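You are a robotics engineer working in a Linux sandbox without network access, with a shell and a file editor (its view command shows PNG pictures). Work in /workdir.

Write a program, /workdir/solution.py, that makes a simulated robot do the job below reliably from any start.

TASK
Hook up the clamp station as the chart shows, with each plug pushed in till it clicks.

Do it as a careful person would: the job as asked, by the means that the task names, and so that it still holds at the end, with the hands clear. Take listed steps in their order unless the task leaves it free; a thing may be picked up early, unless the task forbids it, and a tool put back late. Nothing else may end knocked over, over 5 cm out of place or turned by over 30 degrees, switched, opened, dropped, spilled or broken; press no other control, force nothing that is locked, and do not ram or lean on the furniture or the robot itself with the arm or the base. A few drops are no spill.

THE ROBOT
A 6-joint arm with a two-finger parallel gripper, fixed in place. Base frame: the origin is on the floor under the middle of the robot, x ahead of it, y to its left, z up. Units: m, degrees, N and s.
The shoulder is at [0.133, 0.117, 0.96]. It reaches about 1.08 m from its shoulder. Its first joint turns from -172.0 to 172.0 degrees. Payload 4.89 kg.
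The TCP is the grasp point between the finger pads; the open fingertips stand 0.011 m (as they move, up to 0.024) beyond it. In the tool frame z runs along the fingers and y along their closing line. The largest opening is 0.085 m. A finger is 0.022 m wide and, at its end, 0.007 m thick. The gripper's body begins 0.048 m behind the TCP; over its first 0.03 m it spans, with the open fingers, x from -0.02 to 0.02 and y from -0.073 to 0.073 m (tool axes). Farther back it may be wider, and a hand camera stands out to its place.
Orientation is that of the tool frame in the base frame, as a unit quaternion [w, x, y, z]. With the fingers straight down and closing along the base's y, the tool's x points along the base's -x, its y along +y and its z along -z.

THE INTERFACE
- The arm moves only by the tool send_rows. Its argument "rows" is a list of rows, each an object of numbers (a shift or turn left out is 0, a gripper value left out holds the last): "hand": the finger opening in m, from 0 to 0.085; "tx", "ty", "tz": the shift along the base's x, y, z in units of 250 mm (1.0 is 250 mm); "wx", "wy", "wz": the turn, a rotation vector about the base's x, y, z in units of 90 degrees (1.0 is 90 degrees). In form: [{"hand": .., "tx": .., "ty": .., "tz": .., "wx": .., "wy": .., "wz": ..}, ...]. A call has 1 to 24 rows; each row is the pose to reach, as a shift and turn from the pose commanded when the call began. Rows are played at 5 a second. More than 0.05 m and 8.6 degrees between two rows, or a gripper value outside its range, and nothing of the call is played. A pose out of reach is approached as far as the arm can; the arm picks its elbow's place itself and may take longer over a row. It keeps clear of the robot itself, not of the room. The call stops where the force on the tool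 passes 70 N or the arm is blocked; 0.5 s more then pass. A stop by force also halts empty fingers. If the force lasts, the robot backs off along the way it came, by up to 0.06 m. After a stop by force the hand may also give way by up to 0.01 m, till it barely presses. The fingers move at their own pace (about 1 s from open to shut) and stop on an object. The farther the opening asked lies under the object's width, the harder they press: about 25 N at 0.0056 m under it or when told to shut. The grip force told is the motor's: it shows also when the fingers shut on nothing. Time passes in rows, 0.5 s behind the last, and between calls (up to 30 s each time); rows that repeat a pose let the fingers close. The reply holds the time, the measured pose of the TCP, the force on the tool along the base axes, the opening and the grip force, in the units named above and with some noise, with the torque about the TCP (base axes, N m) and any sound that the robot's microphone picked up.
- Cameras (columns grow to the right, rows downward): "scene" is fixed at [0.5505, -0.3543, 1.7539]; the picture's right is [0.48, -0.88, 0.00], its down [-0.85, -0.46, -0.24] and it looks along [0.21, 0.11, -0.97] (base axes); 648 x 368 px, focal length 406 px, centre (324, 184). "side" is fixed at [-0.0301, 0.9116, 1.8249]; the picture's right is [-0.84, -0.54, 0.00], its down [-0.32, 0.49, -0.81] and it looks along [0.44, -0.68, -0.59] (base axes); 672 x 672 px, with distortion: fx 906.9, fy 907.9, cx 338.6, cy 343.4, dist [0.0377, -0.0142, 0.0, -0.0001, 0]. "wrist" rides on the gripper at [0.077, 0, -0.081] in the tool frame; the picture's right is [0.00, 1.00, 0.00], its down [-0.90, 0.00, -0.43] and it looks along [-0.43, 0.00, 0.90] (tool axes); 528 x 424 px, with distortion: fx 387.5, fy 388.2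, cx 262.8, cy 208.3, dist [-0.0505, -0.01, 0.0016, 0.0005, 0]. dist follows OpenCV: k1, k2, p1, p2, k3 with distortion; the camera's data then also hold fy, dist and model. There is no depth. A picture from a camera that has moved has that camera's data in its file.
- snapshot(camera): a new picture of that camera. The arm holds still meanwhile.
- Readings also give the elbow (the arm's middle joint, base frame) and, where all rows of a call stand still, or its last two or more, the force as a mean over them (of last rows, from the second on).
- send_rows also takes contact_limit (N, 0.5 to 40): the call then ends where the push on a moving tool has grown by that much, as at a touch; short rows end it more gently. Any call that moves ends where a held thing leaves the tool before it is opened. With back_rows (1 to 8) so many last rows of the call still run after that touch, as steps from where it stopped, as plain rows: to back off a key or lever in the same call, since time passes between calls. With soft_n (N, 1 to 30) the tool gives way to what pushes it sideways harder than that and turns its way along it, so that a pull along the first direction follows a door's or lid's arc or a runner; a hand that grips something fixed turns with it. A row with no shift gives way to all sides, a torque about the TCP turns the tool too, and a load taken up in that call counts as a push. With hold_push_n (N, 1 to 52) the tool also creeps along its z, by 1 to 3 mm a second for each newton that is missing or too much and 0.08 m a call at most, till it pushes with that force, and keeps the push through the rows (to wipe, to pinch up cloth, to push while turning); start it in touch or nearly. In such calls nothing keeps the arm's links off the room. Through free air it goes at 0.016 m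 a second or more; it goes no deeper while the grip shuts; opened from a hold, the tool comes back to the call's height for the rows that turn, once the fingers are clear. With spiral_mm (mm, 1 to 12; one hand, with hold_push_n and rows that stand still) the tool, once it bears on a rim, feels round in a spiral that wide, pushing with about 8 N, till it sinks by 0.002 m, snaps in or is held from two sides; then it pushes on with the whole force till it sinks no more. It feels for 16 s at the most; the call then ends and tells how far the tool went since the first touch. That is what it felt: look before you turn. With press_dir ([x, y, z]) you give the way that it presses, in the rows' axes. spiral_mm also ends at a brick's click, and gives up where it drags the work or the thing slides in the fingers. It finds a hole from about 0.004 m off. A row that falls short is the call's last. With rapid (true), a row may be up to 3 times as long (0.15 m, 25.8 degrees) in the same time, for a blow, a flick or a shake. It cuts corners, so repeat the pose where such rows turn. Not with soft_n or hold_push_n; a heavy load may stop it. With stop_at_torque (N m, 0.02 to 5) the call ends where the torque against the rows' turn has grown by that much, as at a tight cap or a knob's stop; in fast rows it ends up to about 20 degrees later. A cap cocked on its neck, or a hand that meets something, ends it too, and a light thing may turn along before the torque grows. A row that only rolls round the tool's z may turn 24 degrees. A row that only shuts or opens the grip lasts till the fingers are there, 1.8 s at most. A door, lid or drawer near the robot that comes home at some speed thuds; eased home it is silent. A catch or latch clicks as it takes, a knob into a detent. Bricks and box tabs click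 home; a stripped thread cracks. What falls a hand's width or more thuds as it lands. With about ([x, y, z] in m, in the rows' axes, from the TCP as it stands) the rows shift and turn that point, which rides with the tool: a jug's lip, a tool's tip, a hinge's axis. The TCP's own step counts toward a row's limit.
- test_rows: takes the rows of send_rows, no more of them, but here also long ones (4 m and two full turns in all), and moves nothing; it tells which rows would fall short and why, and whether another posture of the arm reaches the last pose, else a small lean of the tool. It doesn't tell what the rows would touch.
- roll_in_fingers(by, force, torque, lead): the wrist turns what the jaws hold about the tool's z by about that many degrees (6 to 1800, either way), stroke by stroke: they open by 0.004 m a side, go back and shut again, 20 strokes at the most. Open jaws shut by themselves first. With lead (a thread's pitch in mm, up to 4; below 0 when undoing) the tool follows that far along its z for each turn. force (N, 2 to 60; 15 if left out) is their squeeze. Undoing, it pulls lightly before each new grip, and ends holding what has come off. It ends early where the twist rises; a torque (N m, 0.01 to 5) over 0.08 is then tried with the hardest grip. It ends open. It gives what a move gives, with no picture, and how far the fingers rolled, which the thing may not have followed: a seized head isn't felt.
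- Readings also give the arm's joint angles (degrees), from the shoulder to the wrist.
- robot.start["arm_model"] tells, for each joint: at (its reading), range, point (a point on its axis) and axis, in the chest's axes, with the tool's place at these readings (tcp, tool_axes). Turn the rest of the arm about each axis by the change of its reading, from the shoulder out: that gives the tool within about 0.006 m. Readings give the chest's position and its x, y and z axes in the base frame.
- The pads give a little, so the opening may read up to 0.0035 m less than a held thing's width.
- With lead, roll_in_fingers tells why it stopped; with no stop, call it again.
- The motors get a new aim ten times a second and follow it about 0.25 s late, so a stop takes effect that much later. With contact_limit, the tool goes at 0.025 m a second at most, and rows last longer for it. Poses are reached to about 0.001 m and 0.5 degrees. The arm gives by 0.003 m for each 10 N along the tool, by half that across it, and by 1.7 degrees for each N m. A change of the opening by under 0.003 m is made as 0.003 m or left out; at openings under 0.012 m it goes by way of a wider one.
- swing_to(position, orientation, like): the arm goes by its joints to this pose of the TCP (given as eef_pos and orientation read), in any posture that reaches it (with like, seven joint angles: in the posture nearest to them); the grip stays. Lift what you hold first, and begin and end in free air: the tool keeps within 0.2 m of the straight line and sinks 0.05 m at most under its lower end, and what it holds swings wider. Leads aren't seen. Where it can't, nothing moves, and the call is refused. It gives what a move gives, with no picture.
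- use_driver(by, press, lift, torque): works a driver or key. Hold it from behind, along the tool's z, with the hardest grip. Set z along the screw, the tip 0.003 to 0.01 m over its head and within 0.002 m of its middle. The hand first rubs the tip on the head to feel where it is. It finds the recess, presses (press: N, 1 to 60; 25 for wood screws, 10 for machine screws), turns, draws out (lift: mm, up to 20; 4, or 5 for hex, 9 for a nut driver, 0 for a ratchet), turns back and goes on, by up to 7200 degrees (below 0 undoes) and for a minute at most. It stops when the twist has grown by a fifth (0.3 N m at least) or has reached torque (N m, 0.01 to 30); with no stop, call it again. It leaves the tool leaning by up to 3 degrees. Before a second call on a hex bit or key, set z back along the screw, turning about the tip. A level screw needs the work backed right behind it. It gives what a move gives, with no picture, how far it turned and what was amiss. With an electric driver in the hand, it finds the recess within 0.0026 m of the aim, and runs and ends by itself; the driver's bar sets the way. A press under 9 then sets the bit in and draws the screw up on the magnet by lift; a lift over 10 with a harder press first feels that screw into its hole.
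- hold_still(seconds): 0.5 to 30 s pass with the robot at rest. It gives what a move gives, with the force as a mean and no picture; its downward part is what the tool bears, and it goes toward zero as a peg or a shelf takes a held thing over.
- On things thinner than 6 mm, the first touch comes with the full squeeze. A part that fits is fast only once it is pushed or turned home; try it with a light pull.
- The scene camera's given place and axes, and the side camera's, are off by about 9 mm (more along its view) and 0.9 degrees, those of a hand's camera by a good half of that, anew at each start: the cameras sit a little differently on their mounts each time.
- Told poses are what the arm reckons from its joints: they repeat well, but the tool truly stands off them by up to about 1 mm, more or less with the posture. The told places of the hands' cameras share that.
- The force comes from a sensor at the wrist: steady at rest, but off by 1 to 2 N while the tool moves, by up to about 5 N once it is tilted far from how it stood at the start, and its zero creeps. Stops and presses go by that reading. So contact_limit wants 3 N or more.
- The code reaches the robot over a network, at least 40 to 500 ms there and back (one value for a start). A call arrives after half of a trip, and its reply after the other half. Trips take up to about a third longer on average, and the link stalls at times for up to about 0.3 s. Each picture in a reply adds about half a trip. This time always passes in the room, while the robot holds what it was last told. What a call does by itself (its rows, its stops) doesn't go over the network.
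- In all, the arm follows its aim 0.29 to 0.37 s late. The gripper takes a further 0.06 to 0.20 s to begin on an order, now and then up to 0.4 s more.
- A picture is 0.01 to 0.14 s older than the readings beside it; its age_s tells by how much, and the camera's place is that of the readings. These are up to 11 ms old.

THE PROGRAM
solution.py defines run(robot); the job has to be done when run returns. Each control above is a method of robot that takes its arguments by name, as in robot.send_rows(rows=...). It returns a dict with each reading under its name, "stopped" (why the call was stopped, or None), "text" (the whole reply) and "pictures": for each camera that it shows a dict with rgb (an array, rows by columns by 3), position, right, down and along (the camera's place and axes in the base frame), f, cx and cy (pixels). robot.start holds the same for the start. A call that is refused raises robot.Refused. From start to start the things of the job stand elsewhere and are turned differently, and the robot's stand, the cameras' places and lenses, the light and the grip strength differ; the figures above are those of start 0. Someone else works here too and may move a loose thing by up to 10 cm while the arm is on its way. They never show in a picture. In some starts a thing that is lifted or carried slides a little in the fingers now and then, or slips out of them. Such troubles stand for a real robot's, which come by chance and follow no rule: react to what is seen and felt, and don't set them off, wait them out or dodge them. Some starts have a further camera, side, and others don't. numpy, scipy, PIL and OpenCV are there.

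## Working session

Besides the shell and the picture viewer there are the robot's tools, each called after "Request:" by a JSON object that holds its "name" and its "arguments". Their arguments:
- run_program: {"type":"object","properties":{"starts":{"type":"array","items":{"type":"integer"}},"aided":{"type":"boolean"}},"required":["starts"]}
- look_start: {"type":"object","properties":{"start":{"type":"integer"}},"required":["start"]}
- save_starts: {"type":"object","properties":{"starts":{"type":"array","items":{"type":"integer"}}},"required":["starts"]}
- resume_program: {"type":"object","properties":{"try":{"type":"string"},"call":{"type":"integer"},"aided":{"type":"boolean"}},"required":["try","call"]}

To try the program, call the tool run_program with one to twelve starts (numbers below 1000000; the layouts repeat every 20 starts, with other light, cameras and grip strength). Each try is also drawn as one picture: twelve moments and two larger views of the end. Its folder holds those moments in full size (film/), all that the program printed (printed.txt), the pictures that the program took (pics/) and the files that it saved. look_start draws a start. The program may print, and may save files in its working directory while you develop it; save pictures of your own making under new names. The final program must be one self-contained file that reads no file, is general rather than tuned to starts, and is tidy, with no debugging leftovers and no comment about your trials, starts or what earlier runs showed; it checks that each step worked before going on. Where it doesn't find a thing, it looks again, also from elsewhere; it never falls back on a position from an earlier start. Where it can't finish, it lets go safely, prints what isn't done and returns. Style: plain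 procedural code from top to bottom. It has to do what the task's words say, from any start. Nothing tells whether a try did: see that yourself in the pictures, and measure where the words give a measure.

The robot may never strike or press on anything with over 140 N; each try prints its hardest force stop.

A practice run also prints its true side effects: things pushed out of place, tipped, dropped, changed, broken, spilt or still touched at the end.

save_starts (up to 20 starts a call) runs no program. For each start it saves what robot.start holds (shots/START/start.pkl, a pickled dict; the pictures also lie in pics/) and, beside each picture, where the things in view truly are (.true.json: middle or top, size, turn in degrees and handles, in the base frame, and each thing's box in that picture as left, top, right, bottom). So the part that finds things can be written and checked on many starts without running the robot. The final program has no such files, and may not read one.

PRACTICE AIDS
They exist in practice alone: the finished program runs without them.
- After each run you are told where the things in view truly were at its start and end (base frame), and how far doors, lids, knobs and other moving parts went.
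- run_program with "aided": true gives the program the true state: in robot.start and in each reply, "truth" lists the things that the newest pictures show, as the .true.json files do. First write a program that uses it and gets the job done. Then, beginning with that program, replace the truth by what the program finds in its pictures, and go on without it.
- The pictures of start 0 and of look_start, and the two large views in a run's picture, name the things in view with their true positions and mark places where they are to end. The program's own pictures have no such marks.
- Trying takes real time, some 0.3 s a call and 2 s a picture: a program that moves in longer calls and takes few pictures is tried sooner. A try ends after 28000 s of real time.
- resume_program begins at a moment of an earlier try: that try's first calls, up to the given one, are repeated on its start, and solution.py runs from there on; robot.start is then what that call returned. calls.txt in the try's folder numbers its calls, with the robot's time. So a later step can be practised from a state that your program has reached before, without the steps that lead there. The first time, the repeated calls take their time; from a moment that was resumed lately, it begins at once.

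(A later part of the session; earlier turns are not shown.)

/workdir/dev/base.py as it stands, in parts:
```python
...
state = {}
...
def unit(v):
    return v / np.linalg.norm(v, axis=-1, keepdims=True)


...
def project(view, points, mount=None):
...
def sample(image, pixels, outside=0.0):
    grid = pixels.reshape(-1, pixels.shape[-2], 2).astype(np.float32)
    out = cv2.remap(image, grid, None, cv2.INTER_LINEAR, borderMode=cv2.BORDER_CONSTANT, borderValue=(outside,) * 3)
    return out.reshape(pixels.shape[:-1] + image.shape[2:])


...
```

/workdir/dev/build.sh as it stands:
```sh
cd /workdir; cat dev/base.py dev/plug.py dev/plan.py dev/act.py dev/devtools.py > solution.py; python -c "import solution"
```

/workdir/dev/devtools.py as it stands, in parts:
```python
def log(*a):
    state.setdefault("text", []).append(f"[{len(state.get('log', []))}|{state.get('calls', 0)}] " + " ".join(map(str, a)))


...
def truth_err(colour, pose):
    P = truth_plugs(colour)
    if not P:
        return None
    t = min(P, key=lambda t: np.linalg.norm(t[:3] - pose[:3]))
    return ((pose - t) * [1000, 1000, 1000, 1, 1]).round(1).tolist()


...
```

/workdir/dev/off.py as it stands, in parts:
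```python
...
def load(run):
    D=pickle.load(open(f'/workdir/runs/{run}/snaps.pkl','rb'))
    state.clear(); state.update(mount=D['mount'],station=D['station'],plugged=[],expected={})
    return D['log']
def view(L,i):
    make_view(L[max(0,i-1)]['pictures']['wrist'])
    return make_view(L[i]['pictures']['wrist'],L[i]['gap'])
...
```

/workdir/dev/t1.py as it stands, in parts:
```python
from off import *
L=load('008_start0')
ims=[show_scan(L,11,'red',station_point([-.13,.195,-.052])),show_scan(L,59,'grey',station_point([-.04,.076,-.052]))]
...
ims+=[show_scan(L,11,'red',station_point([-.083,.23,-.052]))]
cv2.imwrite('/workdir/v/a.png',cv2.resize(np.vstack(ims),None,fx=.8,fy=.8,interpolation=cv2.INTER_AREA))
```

```bash
cd /workdir; cat > dev/short.py <<'EOF'
import sys,re
for run in sys.argv[1:]:
    print('==',run); part=[]
    for l in open(f'/workdir/runs/{run}/log.txt'):
        l=l.rstrip()
        if 'partner' in l:
            P=eval(l.split('partner')[1]); P.sort(key=lambda p:p[2])
            part.append(f"({P[0][0]-P[1][0]},{P[0][1]-P[1][1]},{P[0][3]})" if len(P)==2 else '?'); continue
        if part: print('     ',' '.join(part)); part=[]
        if any(k in l for k in (' <- ','NO JOB','bring')) or ('push' in l and 'snap' not in l): print(re.sub("[{}']","",l)[:150])
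EOF
python dev/short.py 009_start0 009_start2 009_start3 009_start5
```

```text
== 009_start0
[14|28] VALVE B <- red [-120, 161, 9, 17, 0] cost: 0.0, total: 0.195, lean: 15.0, ahead: 0.0, gap: 0.034, side: 0.0
      (12,17,-26) (-26,97,20) (-3,73,5) (38,67,-1) (-1,44,-8) (39,38,-11) (6,15,-22) (4,1,-33)
[21|65] NO JOB red 42.03312493715131
[25|73] VALVE A <- blue [-121, 355, 9, -31, 0] cost: 0.3, total: 1.581, lean: 10.0, ahead: 0.0, gap: 0.034, side: 0.0
      (47,111,8) (-7,80,10) (7,65,-1) (41,64,-2) (-5,38,-11) (35,32,-14) (-6,18,-21) (-2,-2,-30)
[29|101]   push short 4.1 F[-1.9, 0.0, -1.6] gap 0.0168 the too=[0.0121, -0.0009, 0.0062] stopped=stopped in row 10: it sank and bears again, or is he
[33|112] CLAMP OPEN <- blue [-31, 241, 9, -28, 0] cost: 23.098, total: 25.76, lean: 30.0, ahead: -0.004, gap: 0.034, side: 0.0
      (-36,83,7) (-11,84,7) (-10,83,7) (-46,84,7) (-10,83,6) (-45,84,6) (-11,84,6) (10,-83,3)
[40|149] NO JOB blue 31.427466678339385
[44|157] VALVE COIL <- grey [-41, 109, 9, -2, 0] cost: 6.077, total: 6.325, lean: 30.0, ahead: 0.0, gap: 0.034, side: 0.0
      (37,-69,1) (14,-39,12) (14,-38,12) (48,-16,21) (-56,51,68) (-51,60,75) (-67,67,89) (-55,59,89)
[51|194] NO JOB grey None
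[55|202] SENSOR F1 <- yellow [-106, -103, 9, 4, -1] cost: 0.0, total: 0.172, lean: 15.0, ahead: 0.0, gap: 0.034, side: 0.0
      (22,62,-1) (-18,12,-15) (-10,-15,-30) (29,-22,-35) (-3,-31,-41) (32,-32,-42) (-3,-32,-42) (-2,-40,-44)
[62|239] BOX 1 <- yellow [-43, -174, 9, -60, 0] cost: 3.989, total: 3.989, lean: 10.0, ahead: 0.0, gap: 0.024, side: 0.0
[67|255] BOX 1 <- yellow [-43, -174, 9, -60, 1] cost: 24.567, total: 24.567, lean: 10.0, ahead: 0.0, gap: 0.024, side: 0.0
[72|271] BOX 1 <- yellow [-43, -174, 9, -61, 2] cost: 24.206, total: 24.206, lean: 10.0, ahead: 0.0, gap: 0.024, side: 0.0
[77|287] SENSOR K1 <- green [-88, -184, 9, -7, -1] cost: 0.0, total: 6.01, lean: 15.0, ahead: 0.0, gap: 0.034, side: 0.0
      (11,-74,-7) (-35,-75,-15) (-34,-75,-15) (1,-75,-12) (-33,-75,-6) (1,-75,-7) (-32,-76,-6) (-28,-78,-12)
[84|324] BOX 3 <- green [-55, -263, 9, -16, -1] cost: 0.0, total: 0.0, lean: 15.0, ahead: 0.0, gap: 0.034, side: 0.0
== 009_start2
[14|28] VALVE B <- red [-73, 195, 9, 17, -1] cost: 0.0, total: 0.138, lean: 15.0, ahead: 0.0, gap: 0.034, side: 0.0
      (3,35,-12) (3,17,-24) (14,40,-14) (48,40,-14) (-3,32,-13) (39,26,-17) (7,20,-22) (7,0,-29)
[21|65] NO JOB red 71.05272578762278
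[25|73] VALVE A <- blue [-198, 307, 8, -29, 0] cost: 0.3, total: 1.096, lean: 10.0, ahead: 0.0, gap: 0.034, side: 0.0
      (10,108,11) (-134,154,74) (-106,149,62) (-54,152,45) (-55,130,40) (-4,89,10) (-13,67,4) (-2,89,8)
[32|110] CLAMP OPEN <- blue [-28, 321, 8, 11, 1] cost: 10.535, total: 10.535, lean: 30.0, ahead: -0.004, gap: 0.034, side: 0.0
[40|136] VALVE COIL <- grey [-120, 100, 8, -6, 0] cost: 0.0, total: 0.34, lean: 15.0, ahead: 0.0, gap: 0.034, side: 0.0
      (13,-100,-14) (-23,-72,-14) (-9,-67,-8) (37,-61,2) (12,-53,7) (49,-49,9) (14,-48,10) (14,-49,12)
[47|173] BOX 2 <- grey [-25, 84, 8, 12, 0] cost: 18.855, total: 18.855, lean: 30.0, ahead: -0.004, gap: 0.034, side: 0.0
[49|182]   bring [ 27.    5.1 -47.2] F[0.7, -0.4, -0.2] gap 0.0 stopped=stopped in row 2: the held thing left the tool; the commande
[53|193] BOX 2 <- grey [-24, 12, 8, -20, -1] cost: 12.729, total: 12.729, lean: 30.0, ahead: -0.004, gap: 0.034, side: 0.0
[61|219] SENSOR F1 <- yellow [-72, -96, 9, -18, -1] cost: 1.824, total: 4.062, lean: 30.0, ahead: 0.0, gap: 0.034, side: 0.0
      (48,57,-10) (7,45,-6) (14,34,-18) (31,32,-19) (-4,32,-19) (28,31,-18) (-6,32,-20) (-5,32,-18)
[68|256] BOX 1 <- yellow [-32, -94, 9, -13, 0] cost: 16.178, total: 16.178, lean: 30.0, ahead: -0.004, gap: 0.028, side: 0.002
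[76|282] SENSOR K1 <- green [-128, -151, 9, 10, 0] cost: 0.0, total: 6.345, lean: 15.0, ahead: 0.0, gap: 0.034, side: 0.0
      (24,-38,10) (-17,-2,34) (0,-8,26) (39,-4,27) (10,4,31) (45,5,31) (12,8,33) (14,13,33)
[87|327] NO JOB green 41.8408295181706
== 009_start3
[14|28] VALVE B <- red [-125, 151, 8, -5, -1] cost: 0.8, total: 1.096, lean: 15.0, ahead: 0.0, gap: 0.028, side: 0.002
      (14,17,-26) (-15,82,9) (-14,92,13) (28,85,7) (2,84,5) (38,81,4) (10,77,1) (14,60,-4)
[21|65] NO JOB red 42.639738382740184
[25|73] VALVE A <- blue [-89, 295, 8, -15, 0] cost: 0.0, total: 0.677, lean: 15.0, ahead: 0.0, gap: 0.034, side: 0.0
      (24,44,-12) (0,21,-22) (11,42,-12) (46,38,-18) (13,34,-18) (48,34,-18) (14,32,-20) (2,-13,-41)
[32|110] NO JOB blue 37.38451149016667
[36|118] VALVE COIL <- grey [-73, 105, 9, -19, 0] cost: 0.617, total: 0.911, lean: 22.0, ahead: 0.0, gap: 0.034, side: 0.0
      (-7,-100,-19) (-23,-79,-17) (-7,-70,-9) (38,-64,0) (13,-57,6) (-4,13,41) (-40,39,55) (-35,40,71)
[43|155] NO JOB grey 46.48035556393545
[47|163] SENSOR F1 <- yellow [-86, -106, 8, -13, -1] cost: 0.926, total: 1.065, lean: 30.0, ahead: 0.0, gap: 0.034, side: 0.0
      (42,81,-3) (-18,80,8) (-18,81,8) (18,81,8) (-17,80,7) (19,80,7) (-17,80,6) (-15,80,7)
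[54|200] BOX 1 <- yellow [-44, -40, 8, 15, 0] cost: 3.239, total: 3.239, lean: 30.0, ahead: 0.0, gap: 0.034, side: 0.0
[62|226] SENSOR K1 <- green [-70, -196, 9, -21, -1] cost: 0.0, total: 6.11, lean: 15.0, ahead: 0.0, gap: 0.034, side: 0.0
      (4,-56,-6) (-13,-29,9) (-4,-13,17) (37,-7,21) (9,2,30) (43,3,30) (11,7,33) (13,13,33)
[73|271] NO JOB green 50.277752930892305
== 009_start5
[14|28] VALVE B <- red [-89, 154, 8, 0, -1] cost: 0.0, total: 0.273, lean: 15.0, ahead: 0.0, gap: 0.034, side: 0.0
      (2,-3,-35) (1,41,-12) (10,66,-2) (47,62,-3) (14,57,-7) (49,57,-7) (15,29,-20) (16,29,-20)
[21|65] CLAMP SHUT <- red [-27, 211, 9, -21, -1] cost: 7.993, total: 7.993, lean: 30.0, ahead: -0.004, gap: 0.028, side: 0.002
[29|91] CLAMP OPEN <- blue [-156, 385, 9, -6, 0] cost: 0.0, total: 2.779, lean: 15.0, ahead: 0.0, gap: 0.034, side: 0.0
      (10,-31,18) (-17,-86,-13) (-15,-84,-12) (20,-83,-8) (-14,-85,-6) (20,-84,-7) (-13,-85,-6) (-8,-82,-10)
[36|128] VALVE A <- blue [-45, 223, 9, -10, 0] cost: 8.588, total: 8.588, lean: 30.0, ahead: 0.0, gap: 0.028, side: 0.002
[44|154] BOX 2 <- grey [-107, 27, 9, -5, 0] cost: 0.042, total: 0.308, lean: 15.0, ahead: 0.0, gap: 0.034, side: 0.0
      (28,91,7) (-12,66,9) (0,59,4) (43,53,-4) (15,40,-13) (9,-8,-36) (-28,-14,-49) (-22,-22,-50)
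[51|191] NO JOB grey 49.48720199881363
[55|199] SENSOR F1 <- yellow [-103, -110, 9, -7, 0] cost: 0.42, total: 2.517, lean: 22.0, ahead: 0.0, gap: 0.034, side: 0.0
      (30,78,1) (-11,48,0) (0,38,-5) (44,33,-13) (15,21,-19) (18,-21,-42) (-18,-20,-45) (-19,-28,-51)
[62|236] NO JOB yellow 99.67469819509154
[66|244] SENSOR K1 <- green [-94, -164, 9, -3, 0] cost: 2.098, total: 8.304, lean: 15.0, ahead: 0.0, gap: 0.028, side: -0.002
      (13,-48,1) (-15,-14,26) (6,-30,16) (45,-26,17) (16,-18,22) (45,23,40) (10,23,40) (11,24,41)
[73|281] NO JOB green 88.13567346314369
```

```bash
cd /workdir; grep -h -E "pre |grip |down|hover" runs/009_start*/log.txt | grep -E "pre " | sed 's/.*F\(.*\) gap/\1/' | tr '\n' ';' | sed 's/inhand//g; s/, /,/g'; echo; sed -n '/^\[25|73\] VALVE/,/^\[33/p' runs/009_start0/log.txt | grep -v partner | cut -c1-220;  sed -n '/^\[62|239\] BOX/,/^\[72/p' runs/009_start0/log.txt | cut -c1-200; sed -n '/^\[47|173\] BOX/,/^\[53/p' runs/009_start2/log.txt | cut -c1-200
```

```text
[0.2,0.6,-0.7] 0.0168  [0.3,-0.3,1.5,-0.1,-4.1];[0.0,0.7,-0.6] 0.0168  [0.1,0.1,5.7,0.1,0.1];[0.9,1.2,-0.2] 0.0168  [-2.4,-0.6,2.8,-6.0,0.0];[0.0,1.3,-0.3] 0.0168  [1.1,-0.1,1.3,-0.3,-1.0];[0.0,0.9,-0.3] 0.0168  [0.6,-0.4,0.8,-0.1,-0.2];[0.4,0.6,-0.4] 0.0168  [0.1,0.2,1.6,0.0,-0.3];[0.3,0.7,0.8] 0.0164  [0.1,0.3,0.9,0.2,0.8];[0.2,-1.7,-0.4] 0.0167  [0.4,-0.4,-0.9,0.1,1.1];[-0.1,0.0,-0.5] 0.0167  [0.3,0.0,0.4,0.3,-0.0];[0.9,0.1,-0.8] 0.0165  [1.1,-0.2,0.1,0.1,-0.1];[-0.4,-0.7,-0.2] 0.0167  [-0.5,0.3,-0.6,-0.3,0.1];[1.2,-0.1,-0.6] 0.0165  [0.4,-0.2,-0.3,0.8,-1.3];[1.2,-0.2,-1.0] 0.0167  [-1.0,-0.3,0.3,0.3,-0.1];[0.5,-0.5,-0.3] 0.0173  [-2.7,0.2,0.5,1.9,-1.3];[0.3,-0.3,-0.9] 0.0167  [0.1,0.2,0.3,0.0,0.1];[1.0,0.7,-1.0] 0.0168  [-0.4,-0.2,-0.1,-0.1,-0.1];[0.9,1.3,-0.2] 0.0168  [-0.9,-0.2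,0.4,0.1,-1.4];[0.9,2.3,-0.3] 0.0168  [-1.4,0.3,0.1,0.0,0.1];[1.1,3.1,-0.1] 0.0168  [-1.0,-0.7,-0.1,0.3,0.2];[1.0,2.6,0.2] 0.0164  [-0.7,-0.5,0.3,0.1,-1.2];[1.0,1.3,-0.9] 0.0168  [-2.7,-0.0,-0.1,-0.2,0.1];[-0.5,-0.4,-0.9] 0.0168  [-0.9,0.4,-1.1,-0.1,-0.2];[-0.8,0.2,0.0] 0.0164  [-1.3,0.4,-0.5,1.3,-0.2];[-0.7,0.2,-1.7] 0.0168  [-1.4,0.0,0.1,-0.0,0.1];[-0.7,0.0,-0.8] 0.0164  [-2.1,0.3,-0.6,0.4,1.0];[0.0,-0.1,-0.5] 0.0168  [-1.3,0.5,-0.8,0.2,-0.1];[-1.1,-0.3,-0.7] 0.0168  [-1.1,0.9,-0.6,0.1,-0.1];[-1.2,0.6,-0.7] 0.0168  [0.3,-0.1,-1.1,0.3,0.3];
[25|73] VALVE A <- blue [-121, 355, 9, -31, 0] {'cost': 0.3, 'total': 1.581, 'lean': 10.0, 'ahead': 0.0, 'gap': 0.034, 'side': 0.0}
[26|76]   hover sc 1.00 e 0.94 d [-0.1  0.1 -0.  -0.  -0.4] err [1.7, 1.2, 1.7, -0.4, -0.1]
[26|78]   down [0.1 0.1 0.1] F[0.1, 0.7, 0.0] gap 0.0344
[27|80]   grip F[-0.2, 0.5, -0.3] gap 0.0168 inhand [0.9, 0.3, 0.8, -0.1, -0.2]
[28|99]   pre F[0.0, 0.7, -0.6] gap 0.0168 inhand [0.1, 0.1, 5.7, 0.1, 0.1]
[29|101]   push short 4.1 F[-1.9, 0.0, -1.6] gap 0.0168 the too=[0.0121, -0.0009, 0.0062] stopped=stopped in row 10: it sank and bears again, or is held from  inhand [2.4, 0.7, 4.8, -0.8, -10.6]
[33|112]   plug blue [-28, 227, 51, 1, 3] sc 0.98 e 0.95 cost 31.0
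[62|239] BOX 1 <- yellow [-43, -174, 9, -60, 0] {'cost': 3.989, 'total': 3.989, 'lean': 10.0, 'ahead': 0.0, 'gap': 0.024, 'side': 0.0}
[63|242]   hover sc 1.00 e 1.00 d [-0.1  0.3  0.   0.2 -0.1] err [1.1, 2.1, 1.0, 0.1, 0.3]
[63|244]   down [0.9 0.3 6.7] F[-0.6, 0.0, 0.7] gap 0.024 stopped=stopped in row 9: the force on the tool changed by as much a
[67|255]   plug yellow [-43, -174, 9, -60, 1] sc 1.00 e 0.99 cost 24.6
[67|255] BOX 1 <- yellow [-43, -174, 9, -60, 1] {'cost': 24.567, 'total': 24.567, 'lean': 10.0, 'ahead': 0.0, 'gap': 0.024, 'side': 0.0}
[68|258]   hover sc 1.00 e 1.00 d [ 0.3  0.3  0.   0.2 -0.2] err [1.4, 2.0, 1.1, -0.0, 0.5]
[68|260]   down [1.4 0.4 6.2] F[-1.0, 0.0, 0.6] gap 0.0236 stopped=stopped in row 8: the force on the tool changed by as much a
[72|271]   plug yellow [-43, -174, 9, -61, 2] sc 1.00 e 0.93 cost 24.2
[47|173] BOX 2 <- grey [-25, 84, 8, 12, 0] {'cost': 18.855, 'total': 18.855, 'lean': 30.0, 'ahead': -0.004, 'gap': 0.034, 'side': 0.0}
[48|176]   hover sc 0.96 e 1.00 d [ 0.9  0.1  0.1 -0.1  1. ] err [1.0, -0.2, -0.3, -0.5, 0.5]
[48|178]   down [-0.7 -0.2  0.1] F[1.0, -0.6, -0.6] gap 0.0343
[49|180]   grip F[0.7, -0.3, -0.5] gap 0.0165 inhand [0.3, -0.4, -0.1, -0.5, 0.5]
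[49|182]   bring [ 27.    5.1 -47.2] F[0.7, -0.4, -0.2] gap 0.0 stopped=stopped in row 2: the held thing left the tool; the commande
[53|193]   plug grey [-24, 12, 8, -20, -1] sc 0.99 e 1.00 cost 12.7
```

```bash
cd /workdir/dev; cat > t2.py <<'EOF'
from off import *
ims=[]
for run,sel in (('009_start0',[0,1,3,4]),('008_start0',[3]),('009_start2',[2,4,7])):
    L=load(run)
    idx=[i for i,l in enumerate(L) if l['tag']=='pre']
    for n in sel:
        i=idx[n]
        for k in (i-1,i):
            v=view(L,k); im=np.clip(v['rgb'][:,:,::-1]*1.3,0,255).astype(np.uint8)[190:390,195:345]
            im=cv2.resize(im,None,fx=1.4,fy=1.4,interpolation=cv2.INTER_CUBIC)
            state['log']=[L[k]]
            e=truth_err(L[k]['job']['colour'],L[k]['nominal'])
            cv2.putText(im,f"{L[k]['job']['lean']} {e[0]},{e[2]},{e[4]}",(2,15),0,.5,(0,255,255),1)
            ims.append(im)
cv2.imwrite('/workdir/v/a.png',np.vstack([np.hstack(ims[i:i+8]) for i in range(0,len(ims),8)]))
EOF
python t2.py
```

```text
(no output)
```

View /workdir/v/a.png

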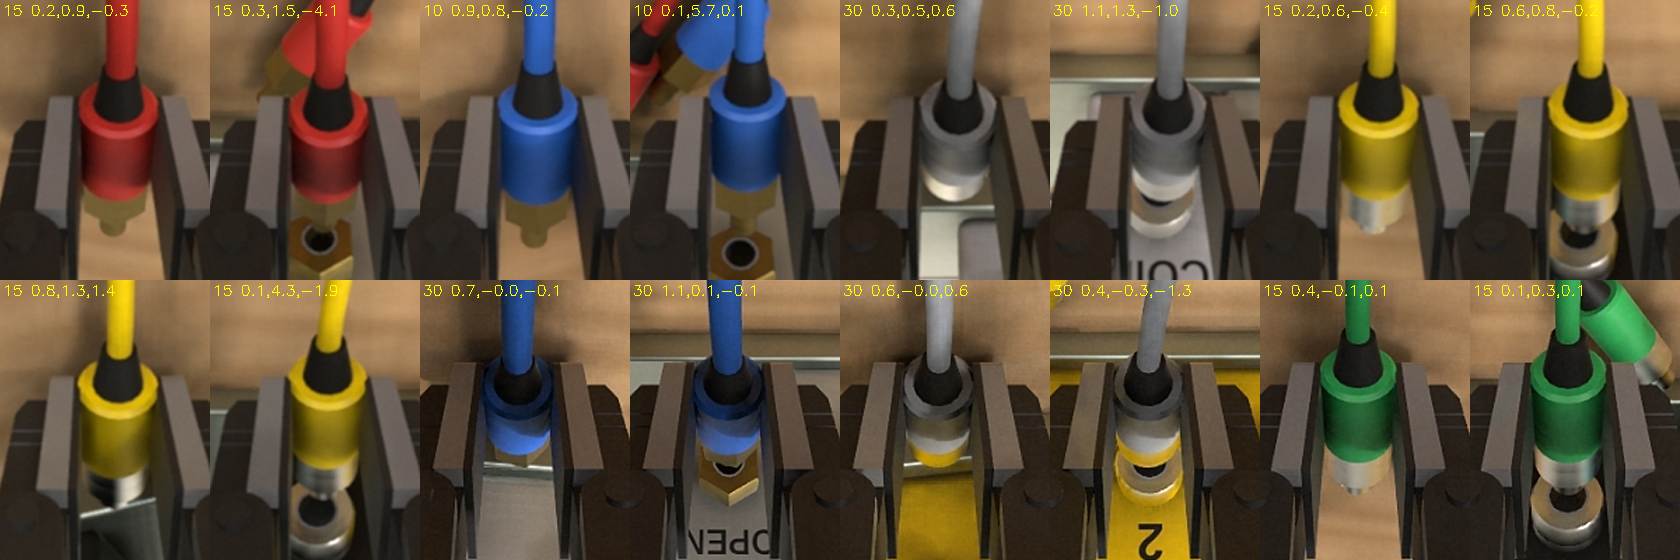

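```bash
cd /workdir; cat >> dev/plug.py <<'EOF'


def ridge(view, R, centre, axis):
    """Colour changes along the top line of a held plug, for any number of poses."""
    corners = np.array([(-27, 2.7), (-21.5, 2.7), (-21.4, 3.4), (-11.5, 5.3), (-11.4, 8.5), (11.5, 8.5), (17, 8)])
    place = np.interp(np.arange(91), [0, 10, 12, 32, 44, 82, 90], np.arange(7))
    along, up = (np.interp(place, np.arange(7), column) / 1000 for column in corners.T)
    top = np.cross(axis, R[:, 1])
    line = centre[:, None] + along[:, None] * axis[:, None] + up[:, None] * top[:, None]
    image = np.log(cv2.GaussianBlur(view["rgb"], (0, 0), 1.2) + 12)
    profile = sum(sample(image, project(view, line + R[:, 1] * side)) for side in (-0.001, 0, 0.001)) / 3
    change = np.tanh((profile[:, 2:] - profile[:, :-2]) / 0.15)
    return unit(change.reshape(len(change), -1) + 1e-9)


def held_ridge(view, p, R, held, lean, changes):
    """The same for a plug that slid along the fingers and tilted in them by the given amounts."""
    angle = np.radians(lean - changes[:, 1])
    axis = np.column_stack([-np.cos(angle), 0 * angle, np.sin(angle)]) @ R.T
    return ridge(view, R, p + R @ held + np.outer(changes[:, 0], R[:, 2]), axis)
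EOF
sh dev/build.sh; cd dev; cat > t3.py <<'EOF'
from off import *
import glob,os
G=np.array([(s,t) for s in np.arange(-0.003,0.009,0.00025) for t in np.arange(-16,16.1,1)])
out=[]
for run in sorted(os.path.basename(r) for p in sys.argv[1:] for r in glob.glob('/workdir/runs/'+p)):
    L=load(run)
    for i in [i for i,l in enumerate(L) if l['tag']=='pre']:
        g=max(k for k in range(i) if L[k]['tag']=='gripped')
        job=L[g]['job']; E=[]
        for k in (g,i):
            state['log']=[L[k]]; E.append(np.array(truth_err(job['colour'],L[k]['nominal'])))
        ref=held_ridge(view(L,g),L[g]['p'],L[g]['R'],job['held'],job['lean'],np.zeros((1,2)))[0]
        sc=held_ridge(view(L,i),L[i]['p'],L[i]['R'],job['held'],job['lean'],G)@ref
        k=np.argmax(sc-(G[:,1]/60)**2)
        d=E[1]-E[0]
        print(run[4:],job['colour'],job['lean'],'true dz %.1f pitch %.1f'%(d[2],-d[4]),'| est %.1f %.0f  sc %.2f'%(G[k,0]*1000*np.cos(np.radians(job['lean'])),G[k,1],sc[k]))
EOF
python t3.py '008*' '009*'
```

```text
start0 red 10 true dz 0.1 pitch -1.9 | est 0.0 1  sc 0.97
start0 grey 10 true dz 0.5 pitch -0.0 | est 0.7 0  sc 0.99
start0 yellow 10 true dz -0.2 pitch -1.6 | est 0.0 0  sc 0.95
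start0 yellow 15 true dz 3.0 pitch 3.3 | est 1.9 0  sc 0.90
start0 green 10 true dz 0.0 pitch -0.5 | est 0.2 0  sc 0.99
start2 grey 15 true dz 0.3 pitch 0.5 | est 1.2 0  sc 0.97
start0 red 15 true dz 0.6 pitch 3.8 | est -1.0 -3  sc 0.93
start0 blue 10 true dz 4.9 pitch -0.3 | est 3.9 0  sc 0.95
start0 blue 30 true dz 0.1 pitch 0.4 | est 0.9 -2  sc 0.80
start0 grey 30 true dz 0.8 pitch 1.6 | est 0.0 0  sc 0.94
start0 yellow 15 true dz 0.2 pitch -0.2 | est 0.0 0  sc 0.96
start0 green 15 true dz -0.4 pitch -0.2 | est 0.2 -1  sc 0.94
start0 green 15 true dz -0.6 pitch -1.5 | est -0.5 -1  sc 0.91
start2 red 15 true dz 0.1 pitch -1.3 | est 0.0 1  sc 0.91
start2 blue 10 true dz 1.1 pitch 1.0 | est 0.7 0  sc 0.92
start2 blue 30 true dz 0.1 pitch -0.0 | est 0.2 0  sc 0.96
start2 grey 15 true dz -1.7 pitch -0.0 | est -1.2 0  sc 0.96
start2 grey 30 true dz -0.3 pitch 1.9 | est -0.4 0  sc 0.91
start2 yellow 30 true dz 0.8 pitch -0.1 | est 0.6 0  sc 0.91
start2 yellow 30 true dz -0.2 pitch 2.0 | est 0.2 0  sc 0.92
start2 green 15 true dz 0.4 pitch -0.0 | est -0.7 -1  sc 0.90
start3 red 15 true dz 1.1 pitch -0.3 | est 0.0 0  sc 0.90
start3 blue 15 true dz -0.7 pitch 1.8 | est 0.2 0  sc 0.84
start3 grey 22 true dz 0.2 pitch 0.4 | est 0.9 0  sc 0.87
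start3 yellow 30 true dz 0.9 pitch 0.2 | est 0.6 0  sc 0.93
start3 yellow 30 true dz 0.2 pitch 1.9 | est -0.2 1  sc 0.86
start3 green 15 true dz 0.5 pitch -0.4 | est 0.0 -1  sc 0.87
start5 red 15 true dz -0.2 pitch 0.5 | est 0.0 1  sc 0.93
start5 red 30 true dz -0.4 pitch 0.1 | est 0.4 -1  sc 0.83
start5 blue 15 true dz 0.7 pitch -0.1 | est 0.2 0  sc 0.97
start5 blue 30 true dz -0.1 pitch -1.6 | est 0.4 0  sc 0.93
start5 grey 15 true dz 0.4 pitch 0.3 | est -0.7 0  sc 0.94
start5 yellow 22 true dz 0.6 pitch -0.2 | est 0.0 0  sc 0.84
start5 green 15 true dz 0.8 pitch 0.2 | est -0.2 0  sc 0.94
```

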